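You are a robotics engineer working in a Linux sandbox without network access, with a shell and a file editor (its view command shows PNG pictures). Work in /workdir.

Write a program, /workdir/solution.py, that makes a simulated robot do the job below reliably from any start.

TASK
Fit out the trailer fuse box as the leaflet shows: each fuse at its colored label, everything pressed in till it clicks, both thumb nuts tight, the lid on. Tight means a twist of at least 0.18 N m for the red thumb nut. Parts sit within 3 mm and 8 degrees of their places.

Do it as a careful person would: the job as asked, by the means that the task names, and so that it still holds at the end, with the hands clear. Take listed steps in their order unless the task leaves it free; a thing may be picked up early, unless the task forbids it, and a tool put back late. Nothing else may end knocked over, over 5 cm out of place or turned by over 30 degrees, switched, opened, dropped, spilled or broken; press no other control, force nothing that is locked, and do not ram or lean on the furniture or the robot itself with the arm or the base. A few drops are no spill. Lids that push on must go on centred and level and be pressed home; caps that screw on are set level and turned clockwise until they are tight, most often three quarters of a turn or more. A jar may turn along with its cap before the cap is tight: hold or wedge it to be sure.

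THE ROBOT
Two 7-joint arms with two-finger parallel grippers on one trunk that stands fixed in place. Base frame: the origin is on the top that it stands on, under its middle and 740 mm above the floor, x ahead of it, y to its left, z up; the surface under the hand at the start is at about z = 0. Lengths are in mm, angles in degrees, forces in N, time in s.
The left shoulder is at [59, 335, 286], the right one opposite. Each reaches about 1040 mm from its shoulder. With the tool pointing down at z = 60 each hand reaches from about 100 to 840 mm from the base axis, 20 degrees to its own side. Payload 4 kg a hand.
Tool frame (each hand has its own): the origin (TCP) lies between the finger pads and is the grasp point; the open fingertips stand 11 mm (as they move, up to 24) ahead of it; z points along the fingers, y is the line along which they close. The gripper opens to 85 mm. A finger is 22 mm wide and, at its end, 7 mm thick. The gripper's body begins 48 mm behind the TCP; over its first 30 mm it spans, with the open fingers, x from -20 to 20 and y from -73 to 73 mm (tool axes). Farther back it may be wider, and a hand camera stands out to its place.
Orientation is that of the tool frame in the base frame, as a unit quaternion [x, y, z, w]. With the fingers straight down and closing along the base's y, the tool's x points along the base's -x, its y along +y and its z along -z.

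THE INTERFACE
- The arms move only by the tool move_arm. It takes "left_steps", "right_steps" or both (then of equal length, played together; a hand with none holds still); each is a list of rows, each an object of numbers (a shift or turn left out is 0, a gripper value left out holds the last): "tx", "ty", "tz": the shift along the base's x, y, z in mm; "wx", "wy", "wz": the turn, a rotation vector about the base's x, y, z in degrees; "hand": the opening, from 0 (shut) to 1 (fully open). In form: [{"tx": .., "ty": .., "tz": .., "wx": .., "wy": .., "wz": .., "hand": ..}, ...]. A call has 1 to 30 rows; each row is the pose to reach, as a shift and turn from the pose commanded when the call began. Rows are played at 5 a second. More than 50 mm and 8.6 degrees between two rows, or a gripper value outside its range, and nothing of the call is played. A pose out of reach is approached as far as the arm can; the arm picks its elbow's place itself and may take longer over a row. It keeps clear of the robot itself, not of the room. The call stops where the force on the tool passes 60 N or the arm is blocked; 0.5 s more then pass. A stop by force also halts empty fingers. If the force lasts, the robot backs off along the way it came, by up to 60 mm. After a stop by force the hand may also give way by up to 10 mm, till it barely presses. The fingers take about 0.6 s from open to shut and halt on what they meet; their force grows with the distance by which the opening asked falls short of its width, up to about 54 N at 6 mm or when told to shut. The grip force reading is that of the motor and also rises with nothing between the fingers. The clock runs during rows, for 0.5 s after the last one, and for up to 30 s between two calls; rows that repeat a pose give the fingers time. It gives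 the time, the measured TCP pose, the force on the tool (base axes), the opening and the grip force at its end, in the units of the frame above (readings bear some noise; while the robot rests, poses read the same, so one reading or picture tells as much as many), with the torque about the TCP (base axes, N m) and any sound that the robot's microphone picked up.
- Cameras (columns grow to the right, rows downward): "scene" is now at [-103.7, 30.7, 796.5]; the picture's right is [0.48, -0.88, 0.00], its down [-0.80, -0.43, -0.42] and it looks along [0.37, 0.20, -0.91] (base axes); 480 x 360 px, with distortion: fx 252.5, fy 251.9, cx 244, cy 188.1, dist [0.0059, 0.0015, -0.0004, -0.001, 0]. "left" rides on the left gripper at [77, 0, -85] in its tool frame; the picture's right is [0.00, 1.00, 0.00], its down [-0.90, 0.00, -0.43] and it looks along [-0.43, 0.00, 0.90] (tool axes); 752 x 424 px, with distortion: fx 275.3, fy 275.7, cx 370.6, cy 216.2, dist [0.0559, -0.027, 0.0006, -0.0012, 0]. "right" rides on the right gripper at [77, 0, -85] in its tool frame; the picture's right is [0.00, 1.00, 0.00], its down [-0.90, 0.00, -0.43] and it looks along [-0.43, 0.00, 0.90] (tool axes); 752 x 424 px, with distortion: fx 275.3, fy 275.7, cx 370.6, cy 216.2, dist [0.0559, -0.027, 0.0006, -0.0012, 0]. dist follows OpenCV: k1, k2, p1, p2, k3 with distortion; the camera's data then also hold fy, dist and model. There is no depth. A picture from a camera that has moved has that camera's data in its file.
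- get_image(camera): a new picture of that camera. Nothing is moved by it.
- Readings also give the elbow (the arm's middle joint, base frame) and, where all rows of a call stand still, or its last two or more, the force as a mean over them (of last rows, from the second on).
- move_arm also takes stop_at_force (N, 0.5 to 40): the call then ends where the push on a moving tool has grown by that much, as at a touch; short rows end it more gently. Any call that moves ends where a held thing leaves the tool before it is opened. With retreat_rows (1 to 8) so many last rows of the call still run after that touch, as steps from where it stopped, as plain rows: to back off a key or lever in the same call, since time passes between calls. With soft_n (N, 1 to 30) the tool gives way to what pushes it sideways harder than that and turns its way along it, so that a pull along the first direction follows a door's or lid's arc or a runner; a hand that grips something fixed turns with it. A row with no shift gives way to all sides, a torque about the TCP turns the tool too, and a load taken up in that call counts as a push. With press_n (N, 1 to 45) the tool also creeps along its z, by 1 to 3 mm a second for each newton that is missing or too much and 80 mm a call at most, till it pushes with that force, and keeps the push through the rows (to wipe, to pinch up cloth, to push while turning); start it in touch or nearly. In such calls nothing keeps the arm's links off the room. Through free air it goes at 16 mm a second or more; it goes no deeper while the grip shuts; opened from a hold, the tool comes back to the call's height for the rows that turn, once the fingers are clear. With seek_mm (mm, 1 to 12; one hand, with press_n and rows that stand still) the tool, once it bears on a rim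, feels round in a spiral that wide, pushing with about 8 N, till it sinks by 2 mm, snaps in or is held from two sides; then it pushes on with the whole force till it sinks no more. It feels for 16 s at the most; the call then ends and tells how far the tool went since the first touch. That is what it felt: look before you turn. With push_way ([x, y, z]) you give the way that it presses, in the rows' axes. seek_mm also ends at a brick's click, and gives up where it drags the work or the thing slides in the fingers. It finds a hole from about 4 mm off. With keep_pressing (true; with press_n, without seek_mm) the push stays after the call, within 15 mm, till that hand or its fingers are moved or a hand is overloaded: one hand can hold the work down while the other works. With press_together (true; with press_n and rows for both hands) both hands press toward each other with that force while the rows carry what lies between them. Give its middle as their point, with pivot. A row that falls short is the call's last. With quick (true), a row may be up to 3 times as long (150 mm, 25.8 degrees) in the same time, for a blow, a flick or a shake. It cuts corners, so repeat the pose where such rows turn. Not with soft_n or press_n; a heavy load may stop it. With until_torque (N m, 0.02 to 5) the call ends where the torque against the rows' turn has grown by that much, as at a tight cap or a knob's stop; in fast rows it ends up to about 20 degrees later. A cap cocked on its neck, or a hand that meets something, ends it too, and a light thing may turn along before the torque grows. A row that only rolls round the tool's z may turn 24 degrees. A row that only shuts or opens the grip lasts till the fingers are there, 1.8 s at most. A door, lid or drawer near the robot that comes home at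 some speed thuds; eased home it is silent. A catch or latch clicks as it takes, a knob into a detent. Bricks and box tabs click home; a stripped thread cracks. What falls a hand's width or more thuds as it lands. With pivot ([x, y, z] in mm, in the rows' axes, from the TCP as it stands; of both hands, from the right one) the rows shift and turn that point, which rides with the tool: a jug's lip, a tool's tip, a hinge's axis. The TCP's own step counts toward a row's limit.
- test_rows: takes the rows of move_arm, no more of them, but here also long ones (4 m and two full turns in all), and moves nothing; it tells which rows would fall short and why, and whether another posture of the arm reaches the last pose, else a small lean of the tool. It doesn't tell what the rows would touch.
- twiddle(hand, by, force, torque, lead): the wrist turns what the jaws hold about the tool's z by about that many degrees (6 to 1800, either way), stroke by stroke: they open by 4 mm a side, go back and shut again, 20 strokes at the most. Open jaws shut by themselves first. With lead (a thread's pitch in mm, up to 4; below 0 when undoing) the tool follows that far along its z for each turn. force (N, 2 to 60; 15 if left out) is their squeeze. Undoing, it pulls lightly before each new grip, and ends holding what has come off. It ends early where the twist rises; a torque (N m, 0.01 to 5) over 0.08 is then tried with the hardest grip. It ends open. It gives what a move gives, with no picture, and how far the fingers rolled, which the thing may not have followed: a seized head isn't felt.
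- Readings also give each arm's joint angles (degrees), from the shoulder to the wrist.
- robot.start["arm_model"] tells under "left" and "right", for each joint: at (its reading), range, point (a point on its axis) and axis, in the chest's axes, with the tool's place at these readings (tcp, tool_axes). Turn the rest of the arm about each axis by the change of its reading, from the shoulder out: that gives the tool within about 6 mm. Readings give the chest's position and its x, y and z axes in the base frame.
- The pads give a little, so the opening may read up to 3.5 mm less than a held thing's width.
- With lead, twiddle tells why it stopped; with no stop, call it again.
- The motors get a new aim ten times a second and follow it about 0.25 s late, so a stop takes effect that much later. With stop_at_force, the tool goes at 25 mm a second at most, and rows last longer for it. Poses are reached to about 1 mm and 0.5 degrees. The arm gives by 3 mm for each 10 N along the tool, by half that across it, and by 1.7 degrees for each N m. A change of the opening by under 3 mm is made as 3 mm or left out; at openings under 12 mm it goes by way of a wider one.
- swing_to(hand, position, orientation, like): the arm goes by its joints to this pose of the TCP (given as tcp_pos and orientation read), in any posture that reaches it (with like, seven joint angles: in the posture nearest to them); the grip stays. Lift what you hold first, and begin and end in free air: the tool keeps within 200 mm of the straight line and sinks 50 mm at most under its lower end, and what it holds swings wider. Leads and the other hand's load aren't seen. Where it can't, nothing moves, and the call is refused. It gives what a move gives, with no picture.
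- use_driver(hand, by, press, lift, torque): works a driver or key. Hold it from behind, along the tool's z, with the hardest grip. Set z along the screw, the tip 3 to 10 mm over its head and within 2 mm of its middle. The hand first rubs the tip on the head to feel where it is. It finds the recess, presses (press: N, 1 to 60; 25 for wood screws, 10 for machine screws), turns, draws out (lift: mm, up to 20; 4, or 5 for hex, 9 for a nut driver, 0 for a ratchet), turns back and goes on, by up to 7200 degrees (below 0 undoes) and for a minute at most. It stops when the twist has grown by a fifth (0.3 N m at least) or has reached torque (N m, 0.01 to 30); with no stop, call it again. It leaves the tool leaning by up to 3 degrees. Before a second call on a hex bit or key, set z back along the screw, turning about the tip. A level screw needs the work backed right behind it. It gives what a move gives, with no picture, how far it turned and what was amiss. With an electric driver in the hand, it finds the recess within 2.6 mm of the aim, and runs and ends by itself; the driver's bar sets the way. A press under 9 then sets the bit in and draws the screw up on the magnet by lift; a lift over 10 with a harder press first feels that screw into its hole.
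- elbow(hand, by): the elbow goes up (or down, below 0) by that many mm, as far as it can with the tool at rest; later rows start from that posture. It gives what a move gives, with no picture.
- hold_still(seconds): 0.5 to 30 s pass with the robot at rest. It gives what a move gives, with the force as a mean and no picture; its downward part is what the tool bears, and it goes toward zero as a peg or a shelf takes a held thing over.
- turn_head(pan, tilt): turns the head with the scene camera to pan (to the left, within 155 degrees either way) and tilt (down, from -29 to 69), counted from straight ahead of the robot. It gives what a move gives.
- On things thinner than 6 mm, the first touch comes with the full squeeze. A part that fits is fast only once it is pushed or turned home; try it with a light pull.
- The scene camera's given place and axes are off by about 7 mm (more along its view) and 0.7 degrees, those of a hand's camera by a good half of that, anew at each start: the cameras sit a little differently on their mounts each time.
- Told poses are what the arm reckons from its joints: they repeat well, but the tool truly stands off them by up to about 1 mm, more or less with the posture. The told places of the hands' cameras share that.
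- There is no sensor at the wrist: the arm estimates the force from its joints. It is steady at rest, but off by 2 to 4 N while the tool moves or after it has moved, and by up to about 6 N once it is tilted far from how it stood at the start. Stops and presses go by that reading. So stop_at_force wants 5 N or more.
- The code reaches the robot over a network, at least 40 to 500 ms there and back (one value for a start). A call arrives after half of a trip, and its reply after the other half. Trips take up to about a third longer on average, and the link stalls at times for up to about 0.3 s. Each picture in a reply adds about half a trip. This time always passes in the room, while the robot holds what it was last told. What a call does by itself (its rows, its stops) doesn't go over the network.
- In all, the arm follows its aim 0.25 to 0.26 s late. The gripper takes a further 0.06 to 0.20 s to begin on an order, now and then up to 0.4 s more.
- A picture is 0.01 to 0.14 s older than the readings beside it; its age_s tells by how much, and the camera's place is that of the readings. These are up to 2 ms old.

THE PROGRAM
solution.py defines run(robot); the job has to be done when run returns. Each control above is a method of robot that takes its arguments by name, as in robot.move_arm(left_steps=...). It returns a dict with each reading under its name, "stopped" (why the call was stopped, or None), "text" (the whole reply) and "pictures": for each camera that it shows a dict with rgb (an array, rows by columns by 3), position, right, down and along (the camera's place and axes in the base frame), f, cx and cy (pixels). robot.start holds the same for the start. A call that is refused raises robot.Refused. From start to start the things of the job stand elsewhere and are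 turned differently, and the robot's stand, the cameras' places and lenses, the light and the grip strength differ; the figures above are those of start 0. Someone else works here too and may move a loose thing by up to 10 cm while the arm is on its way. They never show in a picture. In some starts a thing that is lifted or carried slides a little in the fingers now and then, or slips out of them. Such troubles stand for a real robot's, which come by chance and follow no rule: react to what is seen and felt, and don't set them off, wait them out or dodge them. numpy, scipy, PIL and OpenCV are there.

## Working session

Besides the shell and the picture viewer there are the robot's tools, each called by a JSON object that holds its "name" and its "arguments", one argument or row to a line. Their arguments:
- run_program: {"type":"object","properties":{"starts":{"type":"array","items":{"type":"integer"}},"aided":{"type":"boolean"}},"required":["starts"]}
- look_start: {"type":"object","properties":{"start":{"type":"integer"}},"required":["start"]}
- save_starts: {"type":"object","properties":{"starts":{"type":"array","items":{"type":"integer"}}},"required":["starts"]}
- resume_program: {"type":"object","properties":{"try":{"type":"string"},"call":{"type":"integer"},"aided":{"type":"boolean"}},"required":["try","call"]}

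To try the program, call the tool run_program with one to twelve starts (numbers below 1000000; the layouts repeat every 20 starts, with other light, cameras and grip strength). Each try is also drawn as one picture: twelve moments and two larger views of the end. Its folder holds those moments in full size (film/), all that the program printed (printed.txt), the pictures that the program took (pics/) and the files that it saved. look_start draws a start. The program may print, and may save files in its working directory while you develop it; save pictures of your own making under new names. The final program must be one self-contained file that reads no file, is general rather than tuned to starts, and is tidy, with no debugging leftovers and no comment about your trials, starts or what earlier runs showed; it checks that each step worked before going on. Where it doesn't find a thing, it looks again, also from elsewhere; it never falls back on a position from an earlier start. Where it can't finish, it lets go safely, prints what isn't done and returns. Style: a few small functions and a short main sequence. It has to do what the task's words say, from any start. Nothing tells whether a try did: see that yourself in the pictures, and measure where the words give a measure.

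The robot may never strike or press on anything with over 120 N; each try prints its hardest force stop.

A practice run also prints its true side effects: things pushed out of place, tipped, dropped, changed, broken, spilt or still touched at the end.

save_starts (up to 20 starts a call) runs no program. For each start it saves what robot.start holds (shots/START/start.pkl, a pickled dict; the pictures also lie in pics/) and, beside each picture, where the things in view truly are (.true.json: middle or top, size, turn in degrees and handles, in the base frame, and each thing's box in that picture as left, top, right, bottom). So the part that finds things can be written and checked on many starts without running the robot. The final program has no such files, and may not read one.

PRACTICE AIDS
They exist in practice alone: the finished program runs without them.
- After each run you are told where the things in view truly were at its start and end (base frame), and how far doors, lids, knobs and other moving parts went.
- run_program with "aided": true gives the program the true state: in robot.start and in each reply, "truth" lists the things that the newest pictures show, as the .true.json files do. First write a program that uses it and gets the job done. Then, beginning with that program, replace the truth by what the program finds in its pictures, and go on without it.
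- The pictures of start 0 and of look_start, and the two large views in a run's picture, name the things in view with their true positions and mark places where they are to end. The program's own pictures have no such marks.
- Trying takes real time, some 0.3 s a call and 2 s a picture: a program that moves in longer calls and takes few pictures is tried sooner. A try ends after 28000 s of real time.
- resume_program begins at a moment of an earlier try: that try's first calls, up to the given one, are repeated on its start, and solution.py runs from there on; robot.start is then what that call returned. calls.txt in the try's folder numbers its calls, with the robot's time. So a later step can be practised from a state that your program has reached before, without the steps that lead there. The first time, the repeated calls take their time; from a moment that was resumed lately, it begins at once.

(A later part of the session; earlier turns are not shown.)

```bash
cd /workdir && cat build.sh && cat src/a_geom.py
```

```text
cd /workdir; cat src/[a-z]_*.py > core.py; cat core.py $1 > solution.py
"""Fits out the trailer fuse box: relays, blade fuses, main fuse, thumb nuts and lid.

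Lengths are in mm and angles in degrees; poses are 4 x 4 matrices in the base frame.
"""
from dataclasses import dataclass
from functools import lru_cache
from itertools import product

import cv2
import numpy as np
from numpy.linalg import inv, norm
from scipy.optimize import least_squares
from scipy.spatial.transform import Rotation


class Trouble(Exception):
    """A step did not work out."""


# ---------------------------------------------------------------- geometry

def shift(x=0., y=0., z=0.):
    pose = np.eye(4)
    pose[:3, 3] = x, y, z
    return pose


def turn(x=0., y=0., z=0.):
    pose = np.eye(4)
    pose[:3, :3] = cv2.Rodrigues(np.radians([x, y, z], dtype=float))[0]
    return pose


def apply(pose, points):
    return np.asarray(points) @ pose[:3, :3].T + pose[:3, 3]


def flat(x, y, yaw, z=0.):
    return shift(x, y, z) @ turn(z=yaw)


def heading_of(pose):
    return np.degrees(np.arctan2(pose[1, 0], pose[0, 0]))


def difference(start, end):
    """The shift and the rotation vector, in base axes, that lead from one pose to another."""
    return end[:3, 3] - start[:3, 3], Rotation.from_matrix(end[:3, :3] @ start[:3, :3].T).as_rotvec(degrees=True)


def displaced(pose, move, rotation=(0, 0, 0)):
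    """The pose shifted, and turned about its own origin, along the base axes."""
    return shift(*pose[:3, 3] + move) @ turn(*rotation) @ shift(*-pose[:3, 3]) @ pose


DOWN = turn(y=180)


@dataclass
class Solid:
    """An upright box or cylinder of one paint."""
    paint: str
    x: float
    y: float
    bottom: float
    top: float
    length: float
    width: float = None

    def __post_init__(self):
        self.round = self.width is None
        if self.round:
            angles = np.radians(np.arange(0, 360, 22.5))
            outline = np.c_[np.cos(angles), np.sin(angles)] * self.length * .506
        else:
            outline = np.array([(1, 1), (-1, 1), (-1, -1), (1, -1)]) * (self.length / 2, self.width / 2)
        self.outline = outline + (self.x, self.y)
        self.middle = np.array([self.x, self.y, (self.bottom + self.top) / 2])
        self.half = np.array([self.length, self.width or self.length, self.top - self.bottom]) / 2
        sides = np.roll(outline, -1, 0) - outline
        outward = np.c_[sides[:, 1], -sides[:, 0], 0 * sides[:, 0]] / norm(sides, axis=1)[:, None]
        self.normals = np.r_[outward, [(0, 0, -1), (0, 0, 1)]]
        self.offsets = np.r_[(outward[:, :2] * self.outline).sum(1), -self.bottom, self.top]

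    def hides(self, points, eye):
        depth = self.offsets - .15 - points @ self.normals.T
        rate = (eye - points) @ self.normals.T + 1e-9
        enter = np.where(rate < 0, depth / rate, 0).max(1).clip(0)
        return enter < np.where(rate > 0, depth / rate, 1).min(1)


class Shape:
    """Solids that belong together, with sample points on their edges and faces."""

    def __init__(self, spacing, *solids):
        self.solids, edges, faces = solids, [], []

        def between(a, b, spacing):
            count = max(round(norm(np.subtract(b, a)) / spacing), 1)
            return np.linspace(a, b, 2 * count + 1)[1::2]

        for s in solids:
            paint = list(PAINTS).index(s.paint)
            for i, (a, b) in enumerate(zip(s.outline, np.roll(s.outline, -1, 0))):
                side, before = s.normals[i], s.normals[:-2][i - 1]
                lines = [([*a, s.bottom], [*b, s.bottom], s.normals[-2], False), ([*a, s.top], [*b, s.top], s.normals[-1], False),
                         ([*a, s.bottom], [*a, s.top], before, s.round)]
                for start, end, other, smooth in lines:
                    if norm(np.subtract(end, start)) > spacing / 4:
                        edges += [[*p, *side, *other, paint, smooth] for p in between(start, end, spacing)]
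                if s.top - s.bottom > spacing / 2 and (i % 2 or not s.round):
                    faces += [[*p, z, paint] for p in between(a, b, 2 * spacing) for z in between(s.bottom, s.top, 2 * spacing)]
            spread = s.half[:2] * (.75 if s.round else 1)
            faces += [[s.x + x, s.y + y, z, paint] for x, y in product(*(between(-h, h, 2 * spacing) for h in spread)) for z in (s.bottom, s.top)]
        self.edges, self.faces = np.array(edges), np.array(faces)
        corners = np.array([s.middle + sign * s.half for s in solids for sign in (-1, 1)])
        self.middles, self.halves, self.rounds = (np.array([getattr(s, name) for s in solids]) for name in ("middle", "half", "round"))
        self.middle, self.half = (corners.max(0) + corners.min(0)) / 2, np.ptp(corners, axis=0) / 2

    def gap(self, balls, pose):
        """The least distance, up to 30 mm, between the shape at a pose and some balls (x, y, z, radius)."""
        points, radii = (balls[:, :3] - pose[:3, 3]) @ pose[:3, :3], balls[:, 3]
        close = (abs(points - self.middle) - self.half).max(1) < radii + 30
        offsets = abs(points[close, None] - self.middles)
        beyond = offsets - self.halves
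        across = np.where(self.rounds, norm(offsets[..., :2], axis=2) - self.halves[:, 0], beyond[..., :2].max(2))
        return (np.maximum(across, beyond[..., 2]) - radii[close, None]).min(initial=30)

    def visible(self, points, eye):
        return ~np.any([s.hides(points, eye) for s in self.solids], axis=0)


# ---------------------------------------------------------------- the things of the job

PAINTS = {"table": (130, 130, 130), "dark": (50, 50, 52), "white": (225, 222, 215), "metal": (150, 150, 152), "wood": (205, 160, 105),
          "red": (185, 35, 40), "orange": (230, 115, 30), "yellow": (215, 190, 30), "green": (40, 155, 65), "blue": (35, 75, 195),
          "teal": (35, 135, 145), "glass": (112, 128, 122)}

# A plug-in part has its origin under the middle of its body, z toward its top and its key toward -x.
BLADES = [Solid("metal", 0, y, -12, 0, 1.6, 8) for y in (-8, 8)]
PINS = [Solid("metal", x, y, -12, 0, 1, 6.3) for x, y in ((-7.5, 0), (7.5, 0), (0, -7), (0, 7))]
SHAPES = {colour: Shape(3, Solid(colour, 0, 0, 0, 21, 9, 29), *BLADES) for colour in ("red", "orange", "yellow", "green", "blue")}
SHAPES["breaker"] = Shape(3, Solid("metal", 0, 0, 0, 28, 9, 29), Solid("dark", 0, 0, 28, 31, 5, 9), *BLADES)
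SHAPES["relay"] = Shape(3, Solid("dark", 0, 0, 0, 27, 28, 28), Solid("white", -15.5, 0, 0, 27, 3, 4), *PINS)
SHAPES["flasher"] = Shape(3, Solid("white", 0, 0, 0, 8, 28, 28), Solid("white", -15.5, 0, 0, 8, 3, 4), Solid("teal", 0, 0, 8, 31, 26), *PINS)
SHAPES["main fuse"] = Shape(3, Solid("white", 0, 0, 1.2, 13, 22, 28), Solid("metal", 0, 0, 0, 1.2, 18, 83))
SHAPES["nut"] = Shape(3, Solid("red", 0, 0, 0, 19, 26))
SHAPES["lid"] = Shape(5, Solid("glass", 0, 0, 0, 58, 157, 223), Solid("dark", 0, 0, 58, 75, 9, 60.5))

# The box has x toward its relay sockets; rows are listed from its left (+y) to its right.
SOCKETS = list(zip(("relay", "flasher", "relay", "relay"), [(47, y) for y in (78, 26, -26, -78)]))
HOLDERS = list(zip(("green", "yellow", "breaker", "orange", "blue", "red", "orange", "yellow", "green", "breaker"),
                   product((-6, -47), (80, 40, 0, -40, -80))))
STUDS = [(31, -150), (-31, -150)]
BOX = Shape(6, Solid("metal", 0, -30, 0, 4, 170, 308), Solid("dark", 0, 0, 4, 12, 156, 224), Solid("dark", 0, 0, 12, 22, 148, 216),
            *[Solid(kind if kind in PAINTS else "white", x - 18.1, y, 22, 22.3, 12.3, 30.35) for kind, (x, y) in HOLDERS],
            *[Solid("dark", x, y, 22, 40, 16, 36) for _, (x, y) in HOLDERS], *[Solid("dark", x, y, 22, 40, 35, 35) for _, (x, y) in SOCKETS],
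            *[Solid("red", x, y, 4, 30, 21) for x, y in STUDS], *[Solid("metal", x, y, 30, 41, 6) for x, y in STUDS])
RACK = Shape(10, Solid("wood", 0, 0, 0, 10, 220, 240), Solid("wood", -23, 0, 10, 22, 174, 240), Solid("wood", 98, 0, 10, 22, 24, 240),
             *[Solid("dark", x, 0, 22, 22.1, 2.5, 240) for x in (-25, 20)])
LEAFLET = Shape(15, Solid("white", 149, 0, -2, 0, 298, 421))
LEAFLET_LEAN = turn(y=-62)
LEAFLET_AND_STAND = Shape(500, Solid("white", 150, 0, -180, 0, 304, 425))
CABLE = Shape(500, Solid("red", 31, -125, 4, 14, 8, 34))
TRUNK = Shape(500, Solid("dark", 0, 0, 0, 70, 92), Solid("dark", -5, 0, 70, 115, 135, 64), Solid("dark", -20, 0, 115, 350, 70, 50),
              Solid("dark", -55, 0, 350, 850, 90, 50), *[Solid("white", 60, y, 0, 340, 105) for y in (-330, 330)])
```

```bash
cd /workdir && cat src/b_see.py src/c_arm.py
```

```text
# ---------------------------------------------------------------- seeing

def features(rgb):
    """Log brightness and two hue coordinates of colours."""
    r, g, b = np.moveaxis(np.asarray(rgb, np.float32), -1, 0)
    total = r + g + b + 30
    return np.stack([np.log(total / 420), 2 * (r - g) / total, 2 * (g - b) / total], -1)


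PAINT_FEATURES = features(list(PAINTS.values()))
PAINT_SHADE = np.array([{"dark": -1, "white": 1}.get(name, 0) for name in PAINTS], np.float32)
PAINT_IS_KNOWN = np.array([name != "metal" for name in PAINTS])


class Camera:
    """What is learnt about a hand's camera: its offset on the mount and its colour cast."""

    def __init__(self):
        self.offset, self.doubt, self.cast = np.eye(4), 6, np.ones(3, np.float32)


class View:
    """One picture of a hand's camera, freed of distortion."""

    def __init__(self, picture, camera, tool, opening):
        self.camera, self.layers = camera, {}
        self.lens = np.array([[picture["f"], 0, picture["cx"]], [0, picture["fy"], picture["cy"]], [0, 0, 1]])
        self.rgb = cv2.undistort(picture["rgb"], self.lens, np.array(picture["dist"])).astype(np.float32)
        self.told = shift(*picture["position"])
        self.told[:3, :3] = Rotation.from_matrix(np.transpose([picture[k] for k in ("right", "down", "along")])).as_matrix()
        self.free = cv2.erode((self.rgb.max(2) > 0).astype(np.uint8), np.ones((7, 7)), borderValue=0)
        for low, high in finger_boxes(opening):
            corners = self.project(apply(tool, list(product(*zip(np.subtract(low, camera.doubt), np.add(high, camera.doubt))))))
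            cv2.fillConvexPoly(self.free, cv2.convexHull(corners.astype(np.int32)), 0)

    @property
    def pose(self):
        return self.told @ self.camera.offset

    def project(self, points, poses=np.eye(4)):
        matrices = (self.lens @ inv(self.pose)[:3] @ poses).astype(np.float32)
        image = np.c_[points, np.ones(len(points))].astype(np.float32) @ np.swapaxes(matrices, -1, -2)
        return image[..., :2] / np.maximum(image[..., 2:], 1)

    def layer(self, blur):
        if blur not in self.layers:
            self.layers[blur] = cv2.GaussianBlur(features(self.rgb / self.camera.cast), (0, 0), blur)
        return self.layers[blur]

    def sees(self, points):
        return sample(self.free, self.project(points)[None])[0] > 0

    def outline(self, shape, pose):
        """The visible edge points of a shape, their outward picture normals, their paints, and which of them bound a solid."""
        eye = (inv(pose) @ self.pose)[:3, 3]
        points, one, other, paint, smooth = np.split(shape.edges, [3, 6, 9, 10], 1)
        facing = [((eye - points) * normal).sum(1) > 0 for normal in (one, other)]
        bounds = facing[0] != facing[1]
        keep = np.where(smooth[:, 0], bounds, facing[0] | facing[1])
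        keep[keep] = shape.visible(points[keep], eye) & self.sees(apply(pose, points[keep]))
        points, one, other = points[keep], one[keep], other[keep]
        here, ahead, outside = (self.project(points + step, pose) for step in (0, np.cross(one, other), one + other))
        normals = (ahead - here)[:, ::-1] * (1, -1)
        normals *= np.sign((normals * (outside - here)).sum(1, keepdims=True)) / (norm(normals, axis=1, keepdims=True) + 1e-6)
        return points, normals.astype(np.float32), paint[keep, 0].astype(int), bounds[keep]

    def surface(self, shape, pose):
        points = shape.faces[:, :3]
        keep = shape.visible(points, (inv(pose) @ self.pose)[:3, 3]) & self.sees(apply(pose, points))
        return points[keep], shape.faces[keep, 3].astype(int)


def sample(image, pixels):
    if not pixels.size:
        return np.zeros(pixels.shape[:2] + image.shape[2:], image.dtype)
    return cv2.remap(image, np.ascontiguousarray(pixels, np.float32), None, cv2.INTER_LINEAR)


GRID_ORIGIN, GRID_STEP, GRID_SIZE = np.array([-120, -780]), 3, (300, 560)


def grid_points(height):
    cells = np.indices(GRID_SIZE).reshape(2, -1).T
    return np.c_[GRID_ORIGIN + GRID_STEP * cells, np.full(len(cells), height)]


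def top_views(views, height):
    """Each view redrawn as a map of the level at this height; NaN where it doesn't see."""
    maps, points = [], grid_points(height)
    for view in views:
        pixels = view.project(points).reshape(*GRID_SIZE, 2)
        seen = sample(view.free, pixels) > 0
        layer = sample(view.layer(.7), pixels)
        layer[~seen] = np.nan
        maps.append(layer)
    return np.array(maps)


def middle_of(maps):
    """The median over the maps that see a place; zero where none does."""
    count = np.isfinite(maps).sum(0, keepdims=True)
    ordered = np.sort(maps, 0)
    return np.nan_to_num(sum(np.take_along_axis(ordered, i.clip(0), 0)[0] for i in ((count - 1) // 2, count // 2)) / 2)


def rough_place(views, solids, height, yaws, near=(300, 0), within=900, weights=(1, 2, 2)):
    """The level pose at which the solids, drawn from above, best match the views; and how well they do."""
    maps = top_views(views, height)
    maps[..., 0] -= np.nanmedian(maps[..., 0].reshape(len(maps), -1), 1)[:, None, None]
    table, best = middle_of(maps) * np.float32(weights), []
    for yaw in yaws:
        outlines = [s.outline @ turn(z=yaw)[:2, :2].T / GRID_STEP for s in solids]
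        low = np.concatenate(outlines).min(0) - 6
        size = np.ceil(np.concatenate(outlines).max(0) + 6 - low).astype(int)
        drawing = np.full((*size * 3, 3), PAINTS["table"], np.uint8)
        for s, outline in zip(solids, outlines):
            cv2.fillConvexPoly(drawing, np.rint((outline - low)[:, ::-1] * 3 + 1).astype(np.int32), PAINTS[s.paint])
        drawing = cv2.GaussianBlur(features(drawing) * np.float32(weights), (0, 0), 3)[1::3, 1::3]
        match = cv2.matchTemplate(table, drawing, cv2.TM_CCOEFF_NORMED)
        places = GRID_ORIGIN + GRID_STEP * (np.indices(match.shape).reshape(2, -1).T - low)
        match = match.ravel() * (norm(places - near, axis=1) < within)
        best.append((match.max(), *places[match.argmax()], yaw))
    quality, *place = max(best)
    return flat(*place), quality


def hue_gap(colours, paints):
    return norm(colours[..., 1:] - PAINT_FEATURES[paints, 1:], axis=-1)


def likeness(shape, views, poses, blur):
    """How well the shape explains the views at each of some poses, all of which lie near the first."""
    total = 0
    for view in views:
        layer = view.layer(blur)
        points, normals, paints, bounds = view.outline(shape, poses[0])
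        pixels = view.project(points, poses)
        inner, outer = (sample(layer, pixels + normals * side * (blur + .3)) for side in (-1, 1))
        step = inner - outer
        signed = 2 * (hue_gap(outer, paints) - hue_gap(inner, paints)) + PAINT_SHADE[paints] * step[..., 0]
        contrast = np.where(bounds & PAINT_IS_KNOWN[paints], signed, norm(step, axis=-1))
        total += (contrast / (abs(contrast) + .12)).sum(1) / (len(points) + 10)
        points, paints = view.surface(shape, poses[0])
        fits = np.exp(-(hue_gap(sample(layer, view.project(points, poses)), paints) / .25) ** 2) - 1
        total += .5 * (fits * PAINT_IS_KNOWN[paints]).sum(1) / (len(points) + 1)
    return total / len(views)


def nudged(shape, pose, nudges):
    """Copies of a pose, each shifted and turned about the shape's middle by one row of nudges."""
    poses, middle = np.tile(pose, (len(nudges), 1, 1)), apply(pose, shape.middle)
    poses[:, :3, :3] = Rotation.from_rotvec(nudges[:, 3:], degrees=True).as_matrix() @ pose[:3, :3]
    poses[:, :3, 3] = middle + nudges[:, :3] - poses[:, :3, :3] @ shape.middle
    return poses


def climb(shape, views, pose, spread, blurs, count=120):
    """Improves a pose by trying ever closer random changes; returns the likeness and the pose."""
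    random, spread = np.random.default_rng(0), np.array(spread, float)
    for blur in blurs:
        nudges = random.normal(size=(count, 6)) * spread
        nudges[0] = 0
        best = nudges[np.argsort(-likeness(shape, views, nudged(shape, pose, nudges), blur))[:6]]
        pose, spread = nudged(shape, pose, best.mean(0)[None])[0], .35 * spread + .6 * best.std(0)
    return likeness(shape, views, pose[None], blurs[-1])[0], pose


def edge_matches(shape, view, pose, reach):
    """Edge points of the shape, with the nearest edges in the picture, their normals and their weights."""
    points, normals, _, _ = view.outline(shape, pose)
    pixels, steps = view.project(points, pose), np.arange(-reach - .5, reach + .6, .25)
    lines = pixels[:, None] + normals[:, None] * steps[:, None]
    tone = cv2.GaussianBlur(np.sqrt(view.rgb + 8), (0, 0), .6)
    profile = np.mean([sample(tone, lines + normals[:, None, ::-1] * (i, -i)) for i in (-1.5, 0, 1.5)], 0)
    slope, steps = norm(profile[:, 4:] - profile[:, :-4], axis=2), steps[2:-2]
    peaks = slope[:, 1:-1] * (slope[:, 1:-1] >= np.maximum(slope[:, 2:], slope[:, :-2]))
    best = np.argmax(peaks * np.exp(-1.4 * (steps[1:-1] / reach) ** 2), 1)
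    return points, pixels + normals * steps[1:-1][best, None], normals, peaks[np.arange(len(best)), best].clip(0, 2) / 2


def fit_edges(shape, views, pose, cameras=(), guides=None):
    """Fits a level shape to the edges in the views, and with it the offsets of the given cameras."""
    def setting(x):
        for camera, offset in zip(cameras, x[4:].reshape(-1, 6)):
            camera.offset = shift(*offset[:3]) @ turn(*offset[3:])
        return displaced(pose, x[:3], (0, 0, x[3]))

    def misfit(x):
        now = setting(x)
        gaps = [((view.project(points, now) - pixels) * normals).sum(1) * weights for view, (points, pixels, normals, weights) in zip(views, matches)]
        return np.concatenate(gaps + [x[2:3] * 2, x[4:] * np.tile([.1, .1, .1, 1, 1, 1], len(cameras))])

    x = np.r_[0, 0, 0, 0, np.ravel([difference(np.eye(4), camera.offset) for camera in cameras])]
    for reach in (2.5, 2, 1.5):
        matches = [edge_matches(shape, view, guide, reach) for view, guide in zip(views, guides or [setting(x)] * len(views))]
        for scale in (3, .4) if guides else (.4,):
            x = x + least_squares(lambda d: misfit(x + d - 1), np.ones(len(x)), loss="soft_l1", f_scale=scale, diff_step=.02, max_nfev=8).x - 1
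        guides = None
    return setting(x)


# ---------------------------------------------------------------- arms

SHOULDER = {"left": np.array([60., 330, 286]), "right": np.array([60., -330, 286])}
JOINT_SIGNS = {"left": np.array([-1, 1, 1, 1, 1, 1, 1]), "right": np.array([1, 1, -1, 1, -1, 1, -1])}
UPPER_ARM, FOREARM, HAND_LENGTH = 421, 314, 310
FULL_OPENING = 85


def posture(side, pose):
    """The joint angles that reach a tool pose with the elbow straight up, or None."""
    wrist = pose[:3, 3] - HAND_LENGTH * pose[:3, 2] - SHOULDER[side]
    span = norm(wrist)
    if not 250 < span < 722:
        return None
    heading = np.degrees(np.arctan2(wrist[1], wrist[0]))
    bend = np.degrees(np.arccos((span ** 2 - UPPER_ARM ** 2 - FOREARM ** 2) / (2 * UPPER_ARM * FOREARM)))
    lean = np.degrees(np.arccos(wrist[2] / span) - np.arccos((UPPER_ARM ** 2 + span ** 2 - FOREARM ** 2) / (2 * UPPER_ARM * span)))
    m = (turn(z=heading) @ turn(y=lean + bend)).T @ pose @ turn(z=180)
    swivel, pitch, roll = np.degrees([np.arctan2(m[1, 2], m[0, 2]), np.arccos(np.clip(m[2, 2], -1, 1)), np.arctan2(m[2, 1], -m[2, 0])])
    return np.array([heading, lean, 0, bend, swivel, pitch, roll]) * JOINT_SIGNS[side]


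def elbow_and_tool(side, angles):
    heading, lean, twist, bend, swivel, pitch, roll = angles * JOINT_SIGNS[side]
    elbow = shift(*SHOULDER[side]) @ turn(z=heading) @ turn(y=lean) @ turn(z=twist) @ shift(z=UPPER_ARM)
    return elbow[:3, 3], elbow @ turn(y=bend) @ shift(z=FOREARM) @ turn(z=swivel) @ turn(y=pitch) @ turn(z=roll + 180) @ shift(z=HAND_LENGTH)


def strain(side, pose):
    """How awkward a tool pose is for an arm: 0 for an easy one, infinite if it is out of reach."""
    angles = posture(side, pose)
    if angles is None:
        return np.inf
    heading, _, _, bend, swivel, pitch, roll = abs(angles)
    load = np.array([(heading - 70) / 45, (bend - 130) / 15, (55 - bend) / 35, (swivel - 50) / 60, (pitch - 90) / 20, (25 - pitch) / 22, (roll - 110) / 52])
    return np.inf if load.max() > 1 else (load.clip(0) ** 2).sum()


@lru_cache(None)
def hand_balls(opening):
    """Balls (x, y, z, radius) in the tool frame that stand for fingers, gripper body, camera and wrist."""
    balls = [(0, 0, z, 47) for z in range(-115, -340, -25)] + [(0, y, -75, 30) for y in (-30, 0, 30)] + [(x, 0, -98, 34) for x in (50, 78)]
    for low, high in finger_boxes(opening):
        spacing = 4 if high[2] > -10 else 8
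        axes = [np.linspace(a, b, int((b - a) / spacing) + 2) for a, b in zip(low, high)]
        balls += [(*p, 0 if spacing == 4 else 2) for p in product(*axes) if p[2] == high[2] or p[0] in (low[0], high[0]) and p[1] in (low[1], high[1])]
    return np.array(balls)


def arm_balls(side, pose, opening):
    balls = hand_balls(round(opening)).copy()
    balls[:, :3] = apply(pose, balls[:, :3])
    elbow = elbow_and_tool(side, posture(side, pose))[0]
    return np.r_[balls, np.linspace([*elbow, 60], [*apply(pose, (0, 0, -HAND_LENGTH)), 55], 7)]


class Arm:
    """One arm; it keeps track of the pose and the opening last asked for."""

    def __init__(self, robot, side):
        self.robot, self.side, self.reply = robot, side, robot.start
        self.pose, self.opening = self.measured(), FULL_OPENING
        self.camera, self.held, self.grip = Camera(), None, None

    def reading(self, name):
        return np.array(self.reply[f"{self.side}_{name}"], float)

    def measured(self):
        pose = shift(*self.reading("tcp_pos"))
        pose[:3, :3] = Rotation.from_quat(self.reading("orientation")).as_matrix()
        return pose

    def look(self):
        picture = self.robot.get_image(camera=self.side)["pictures"][self.side]
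        return View(picture, self.camera, self.measured(), self.reading("gripper_width"))

    def swing(self, pose):
        """Goes to a pose by the joints; returns whether the robot took the order."""
        try:
            self.reply = self.robot.swing_to(hand=self.side, position=pose[:3, 3].tolist(), like=posture(self.side, pose).tolist(),
                                             orientation=Rotation.from_matrix(pose[:3, :3]).as_quat().tolist())
        except self.robot.Refused:
            return False
        self.pose = self.measured() if self.reply["stopped"] else pose
        return True

    def move(self, *waypoints, opening=None, step=48, rest=0, **options):
        """Moves through the waypoints on straight lines; returns why it was stopped, or None."""
        poses, last = [], self.pose
        for goal in waypoints or [last]:
            move, rotation = difference(last, goal)
            only_rolls = norm(move) < .01 and norm(np.cross(rotation, last[:3, 2])) < .01
            count = int(max(norm(move) / step, norm(rotation) / (22 if only_rolls else 8.4))) + 1
            poses += [displaced(last, move * i / count, rotation * i / count) for i in range(1, count + 1)]
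            last = goal
        poses += [last] * rest
        grip = {}
        if opening is not None:
            self.opening, grip = opening, {"hand": opening / FULL_OPENING}
        for first in range(0, len(poses), 30):
            rows = [dict(zip(("tx", "ty", "tz", "wx", "wy", "wz"), np.r_[difference(self.pose, p)].tolist()), **grip) for p in poses[first:first + 30]]
            self.reply = self.robot.move_arm(**{f"{self.side}_steps": rows}, **options)
            if self.reply["stopped"]:
                self.pose = self.measured()
                return self.reply["stopped"]
            self.pose = poses[first:first + 30][-1]

    def go(self, *waypoints, **options):
        """A move that has to run to its end."""
        if self.move(*waypoints, **options):
            raise Trouble(self.reply["stopped"])


def finger_tips(opening):
    """How far the fingertips stand ahead of the TCP."""
    return np.interp(opening, (0, 10, 28, 42, 60, 85), (23.6, 23.5, 22.3, 20.8, 17.6, 11))


def finger_boxes(opening):
    """Lower and upper corners, in the tool frame, of boxes that hold the fingers."""
    inner, tip = opening / 2, finger_tips(opening)
    parts = [(11, 0, 7.5, tip - 38, tip), (11, 0, 13.5, tip - 44, tip - 7), (16, 0, 33, tip - 62, tip - 40), (19.5, 0, 52 - inner / 2, -75, tip - 52)]
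    return [((-x, min(ys), back), (x, max(ys), front)) for x, near, far, back, front in parts
            for ys in ((inner + near, inner + far), (-inner - near, -inner - far))]
```

```bash
cd /workdir && cat src/d_job.py rec.py exp2.py dev/lib.py dev/t1.py; ls runs; free -m; dmesg 2>/dev/null | tail -5
```

```text
# ---------------------------------------------------------------- the work place

@dataclass(eq=False)
class Part:
    kind: str
    pose: np.ndarray
    fitted: bool = False

    @property
    def shape(self):
        return SHAPES[self.kind]

    @property
    def middle(self):
        return apply(self.pose, self.shape.middle)


class Bench:
    """The two arms and what is known of the things around them."""

    def __init__(self, robot):
        self.robot, self.arms = robot, [Arm(robot, side) for side in SHOULDER]
        self.fixtures, self.parts = [(TRUNK, np.eye(4))], []

    def other(self, arm):
        return self.arms[arm is self.arms[0]]

    def gap(self, balls, but=None):
        things = self.fixtures + [(part.shape, part.pose) for part in self.parts if part is not but]
        return min((balls[:, 2] - balls[:, 3]).min(), *(shape.gap(balls, pose) for shape, pose in things))

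    def room(self, arm, pose, opening=None, but=None):
        """The clearance of an arm at a pose, with what it holds; below zero if it collides or can't reach."""
        if posture(arm.side, pose) is None:
            return -np.inf
        balls = arm_balls(arm.side, pose, arm.opening if opening is None else opening)
        if arm.held and not but:
            points = apply(pose @ inv(arm.grip), arm.held.shape.edges[::3, :3])
            balls = np.r_[balls, np.c_[points, np.zeros(len(points))]]
        return self.gap(balls, but or arm.held)


def route(bench, arm, goal):
    """Poses from above the tool to above the goal, as low as the things on the table allow."""
    for height in (90, 130, 180, 250, 330, 400):
        first, last = (posture(arm.side, displaced(pose, (0, 0, max(0, height - pose[2, 3])))) for pose in (arm.pose, goal))
        if first is not None and last is not None:
            first[6] += 360 * np.round((arm.reading("joint angles") - first)[[4, 6]].sum() / 360)
            path = [elbow_and_tool(arm.side, angles)[1] for angles in np.linspace(first, last, int(abs(last - first).max() / 4) + 2)]
            if all(bench.room(arm, pose) > 12 for pose in path):
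                return path
    raise Trouble("there is no free way for the arm")


def travel(bench, arm, goal, opening=None):
    """Takes the tool up, across and down to the goal."""
    path = route(bench, arm, goal)
    if abs(posture(arm.side, path[-1]) - arm.reading("joint angles")).max() > 35:
        if path[0][2, 3] > arm.pose[2, 3] + 1:
            arm.go(path[0])
        for stop in (len(path) - 1, len(path) // 2):
            if arm.swing(path[stop]):
                path = path[stop + 1:] if stop < len(path) - 1 and not arm.swing(path[-1]) else []
                break
    if path or not np.allclose(arm.pose, goal, atol=.01) or opening not in (None, arm.opening):
        arm.go(*path[:1], *path[2:-1:2], *path[-1:], goal, opening=opening, rest=1)
    if norm(difference(goal, arm.measured())[0]) > 4:
        raise Trouble("the arm fell short")


def park(bench, arm):
    outward = np.sign(SHOULDER[arm.side][1])
    goal = flat(290, 600 * outward, 170 * outward, 330) @ DOWN
    if norm(difference(arm.pose, goal)[0]) > 5:
        travel(bench, arm, goal)


def viewpoints(bench, arm, spot, height):
    """Free tool poses from which the hand's camera looks down on a spot, each with its awkwardness."""
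    found = []
    for yaw, aside, higher in product(range(0, 360, 20), (0, 70), (0, 60)):
        pose = flat(*spot[:2], yaw, height + higher) @ shift(x=-aside) @ DOWN
        cost = strain(arm.side, pose) + aside / 70 + higher / 60
        if cost < np.inf and bench.room(arm, pose) > 15:
            found.append((cost, pose))
    return found


def look_round(bench, arm, spot, height, count):
    """Pictures of a spot from several sides."""
    park(bench, bench.other(arm))
    choices, views = viewpoints(bench, arm, spot, height), []
    for _ in range(count):
        def cost(choice):
            sameness = sum(np.cos(np.radians(heading_of(choice[1]) - yaw)).clip(0) for yaw, _ in views)
            return choice[0] + 4 * sameness + abs(posture(arm.side, choice[1]) - arm.reading("joint angles")).max() / 150
        travel(bench, arm, min(choices, key=cost)[1])
        views.append((heading_of(arm.pose), arm.look()))
    return [view for _, view in views]


def survey(bench, x=330):
    """Pictures of the whole table from high up."""
    views = []
    for arm in bench.arms:
        outward = np.sign(SHOULDER[arm.side][1])
        for y, yaw in ((150, 90), (150, -90), (450, -90), (450, 90)):
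            travel(bench, arm, flat(x, y * outward, yaw * outward, 380) @ DOWN, FULL_OPENING)
            views.append(arm.look())
        park(bench, arm)
    return views


def balance_colours(camera, views):
    """Takes the grey of the table as the camera's white."""
    points = grid_points(0)[::7]
    points = points[(abs(points[:, :2] - (280, 100)) < (220, 450)).all(1)]
    colours = np.concatenate([sample(v.rgb, v.project(points[v.sees(points)])[None])[0] for v in views if v.camera is camera]) + 1
    camera.cast = np.median(colours / colours.mean(1, keepdims=True), 0)


def measure_box(arm, views, box):
    """The box as this arm sees it; its camera's offset is fitted along with it."""
    views = [view for view in views if view.camera is arm.camera and view.sees(apply(box, BOX.edges[:, :3])).mean() > .4]
    guides = [climb(BOX, [view], box, (4, 4, 3, 0, 0, 1), (4, 3, 2, 1.5, 1), 60)[1] for view in views]
    return fit_edges(BOX, views, box, [arm.camera], guides)


def find_fixtures(bench, views):
    box, quality = rough_place(views, BOX.solids, 22, range(0, 360, 3))
    if quality < .55:
        raise Trouble("the fuse box is not in sight")
    yaws = heading_of(box) + np.arange(-42, 43, 3)
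    rack = rough_place(views, RACK.solids[:3], 22, yaws, box[:2, 3], 600, (.3, 2, 2))[0]
    rack = climb(RACK, views, rack, (4, 4, 0, 0, 0, 1.5), (3, 2, 2, 1.5))[1]
    rows = [np.array([box @ flat(x, y, yaw) @ LEAFLET_LEAN for x, y in product(np.r_[180:330:8, 100:180:8], np.r_[0:160:10, -160:0:10])])
            for yaw in range(-24, 25, 3)]
    leaflet = np.concatenate(rows)[np.argmax([likeness(LEAFLET, views, poses, 3) for poses in rows])]
    leaflet = climb(LEAFLET, views, leaflet, (4, 4, 0, 0, 0, 1), (3, 2, 1.5))[1]
    bench.box, bench.rack = box, rack
    bench.fixtures = [(TRUNK, np.eye(4)), (BOX, box), (CABLE, box), (RACK, rack), (LEAFLET_AND_STAND, leaflet)]


import sys,pickle,time
np.set_printoptions(precision=1,suppress=True,linewidth=170)
def xy(p): return '(%.1f,%.1f,%.1f y%.1f)'%(*p[:3,3],heading_of(p))
DATA=[]; TAG=['survey']
def _look(self):
    r=self.robot.get_image(camera=self.side); p=r['pictures'][self.side]
    DATA.append(dict(tag=TAG[0],side=self.side,pic=p,truth=r.get('truth'),tool=self.measured(),opening=float(self.reading('gripper_width'))))
    return View(p,self.camera,self.measured(),self.reading('gripper_width'))
Arm.look=_look
_travel=travel
def travel(bench,arm,goal,opening=None):
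    t=arm.reply['clock']
    try: _travel(bench,arm,goal,opening)
    finally:
        p=arm.measured(); w=p[:3,3]-310*p[:3,2]-SHOULDER[arm.side]; u=w/norm(w); sd=np.cross([0,0,1],u); sd/=norm(sd); up=np.cross(u,sd); e=arm.reading('elbow')-SHOULDER[arm.side]
        print(' ',arm.side,arm.reply['clock'],xy(goal),'err',np.r_[difference(goal,p)],'sw %.0f'%np.degrees(np.arctan2(e@sd,e@up)),posture(arm.side,goal).round(),arm.reading('joint angles').round())
_swing=Arm.swing
def _sw(self,pose):
    ok=_swing(self,pose)
    if not ok: print('REFUSED',self.side,xy(pose),posture(self.side,pose).round(),self.reading('joint angles').round())
    return ok
Arm.swing=_sw


def run(robot):
    sys.stdout=open('log.txt','w',buffering=1); t0=time.time(); b=Bench(robot)
    try:
        V=survey(b)
        for a in b.arms: balance_colours(a.camera,V)
        find_fixtures(b,V); print([xy(p) for _,p in b.fixtures[2:]])
        th={}
        for d in DATA:
            for t in d['truth']: th[t['name'],tuple(t['centre'])]=t
        for a in b.arms:
            TAG[0]='cal'; W=look_round(b,a,apply(b.box,(0,-30,0)),170,3)
            a.box=measure_box(a,V+W,b.box); a.camera.doubt=2; print(a.side,xy(a.box),np.r_[difference(np.eye(4),a.camera.offset)].round(2).tolist())
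        spots=[(n,c) for (n,c),t in th.items() if (t['tilt']>5 or 'relay' in n) and 'lid' not in n]+[('lid',rough_place(V,SHAPES['lid'].solids,60,range(0,180,5),weights=(1,6,6))[0][:3,3]),('rack',apply(b.rack,(0,-46,0))),('rack',apply(b.rack,(-78,0,0)))]
        best=lambda a,c:min([k for k,_ in viewpoints(b,a,c,150)]+[99])+norm(c[:2]-SHOULDER[a.side][:2])/1000
        jobs=[(min((1,0),key=lambda i:best(b.arms[i],c)),n,c) for n,c in spots]
        for i,n,c in sorted(jobs,key=lambda j:-j[0]):
            TAG[0]=(n,tuple(c)); print(n,c)
            try: look_round(b,b.arms[i],c,170 if 'lid' in n else 130,2)
            except (Trouble,ValueError) as e: print('TROUBLE',e)
    except Exception as e:
        import traceback; traceback.print_exc(file=sys.stdout)
    finally:
        pickle.dump(DATA,open('data.pk','wb')); print('wall',time.time()-t0)
import sys,pickle,glob,time; sys.path.insert(0,'/workdir')
from core import *
import core
np.set_printoptions(precision=2,suppress=True,linewidth=170)
def yaw(p): return np.degrees(np.arctan2(p[1,0],p[0,0]))
def xy(p): return '(%.1f,%.1f,%.1f y%.1f)'%(*p[:3,3],yaw(p))
def show(view,items,k=2,crop=None,size=150,gamma=.75):
    im=cv2.resize((255*(view.rgb[:,:,::-1]/255)**gamma).astype(np.uint8),None,fx=k,fy=k,interpolation=cv2.INTER_CUBIC)
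    for shape,pose in items:
        pts=view.outline(shape,pose)[0]
        for u in (view.project(pts,pose)+.5)*k-.5: im[int(round(u[1])):int(round(u[1]))+1+(k<3),int(round(u[0])):int(round(u[0]))+1+(k<3)]=(255,0,255)
    if crop is not None:
        m=np.clip(((view.project([crop])[0]+.5)*k).astype(int),0,np.array(im.shape[1::-1])); im=cv2.copyMakeBorder(im,size,size,size,size,0)[m[1]+size//2:m[1]+size//2+size,m[0]+size//2:m[0]+size//2+size]
    return im[::-1,::-1]
def mont(ims,cols,f='/workdir/tmp/m.png'):
    ims=list(ims)
    while len(ims)%cols: ims.append(np.zeros_like(ims[0]))
    cv2.imwrite(f,np.vstack([np.hstack(ims[i:i+cols]) for i in range(0,len(ims),cols)]))
from lib import *
ims=[]
class R: start=pickle.load(open('../shots/0/start.pkl','rb'))
for s in range(4):
    d=pickle.load(open(f'../runs/010_start{s}/survey.pk','rb')); b=Bench(R); cams={a.side:a.camera for a in b.arms}
    V=[View(p,cams[h],t,85) for h,p,_,t in d]; t=time.time()
    for c in cams.values(): balance_colours(c,V)
    find_fixtures(b,V); print([xy(p) for _,p in b.fixtures[2:]],time.time()-t,[c.cast for c in cams.values()])
    for v in V: v.rgb[v.free==0]*=.5
    ims+=[show(V[i],[(BOX,b.box),(RACK,b.rack),(LEAFLET,b.fixtures[-1][1])],1) for i in((3,5) if s==0 else(1,5) if s==2 else ())]
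    t=time.time(); vp=viewpoints(b,b.arms[0],b.box[:3,3],170); print(len(vp),time.time()-t,len(hand_balls(85)))
mont(ims,2)
002_start1
003_start0
004_start0
005_start0
006_start0
007_start0
008_start0
009_start0
010_start0
010_start1
010_start2
010_start3
011_start0
011_start1
011_start2
011_start3
011_start4
011_start5
011_start6
011_start7
011_start8
011_start9
012_start0
012_start19
013_start1
013_start10
013_start11
013_start12
013_start2
013_start3
013_start4
013_start5
013_start6
013_start7
013_start8
013_start9
               total        used        free      shared  buff/cache   available
Mem:            3984         263        3816          13          56        3720
Swap:              0           0           0
```

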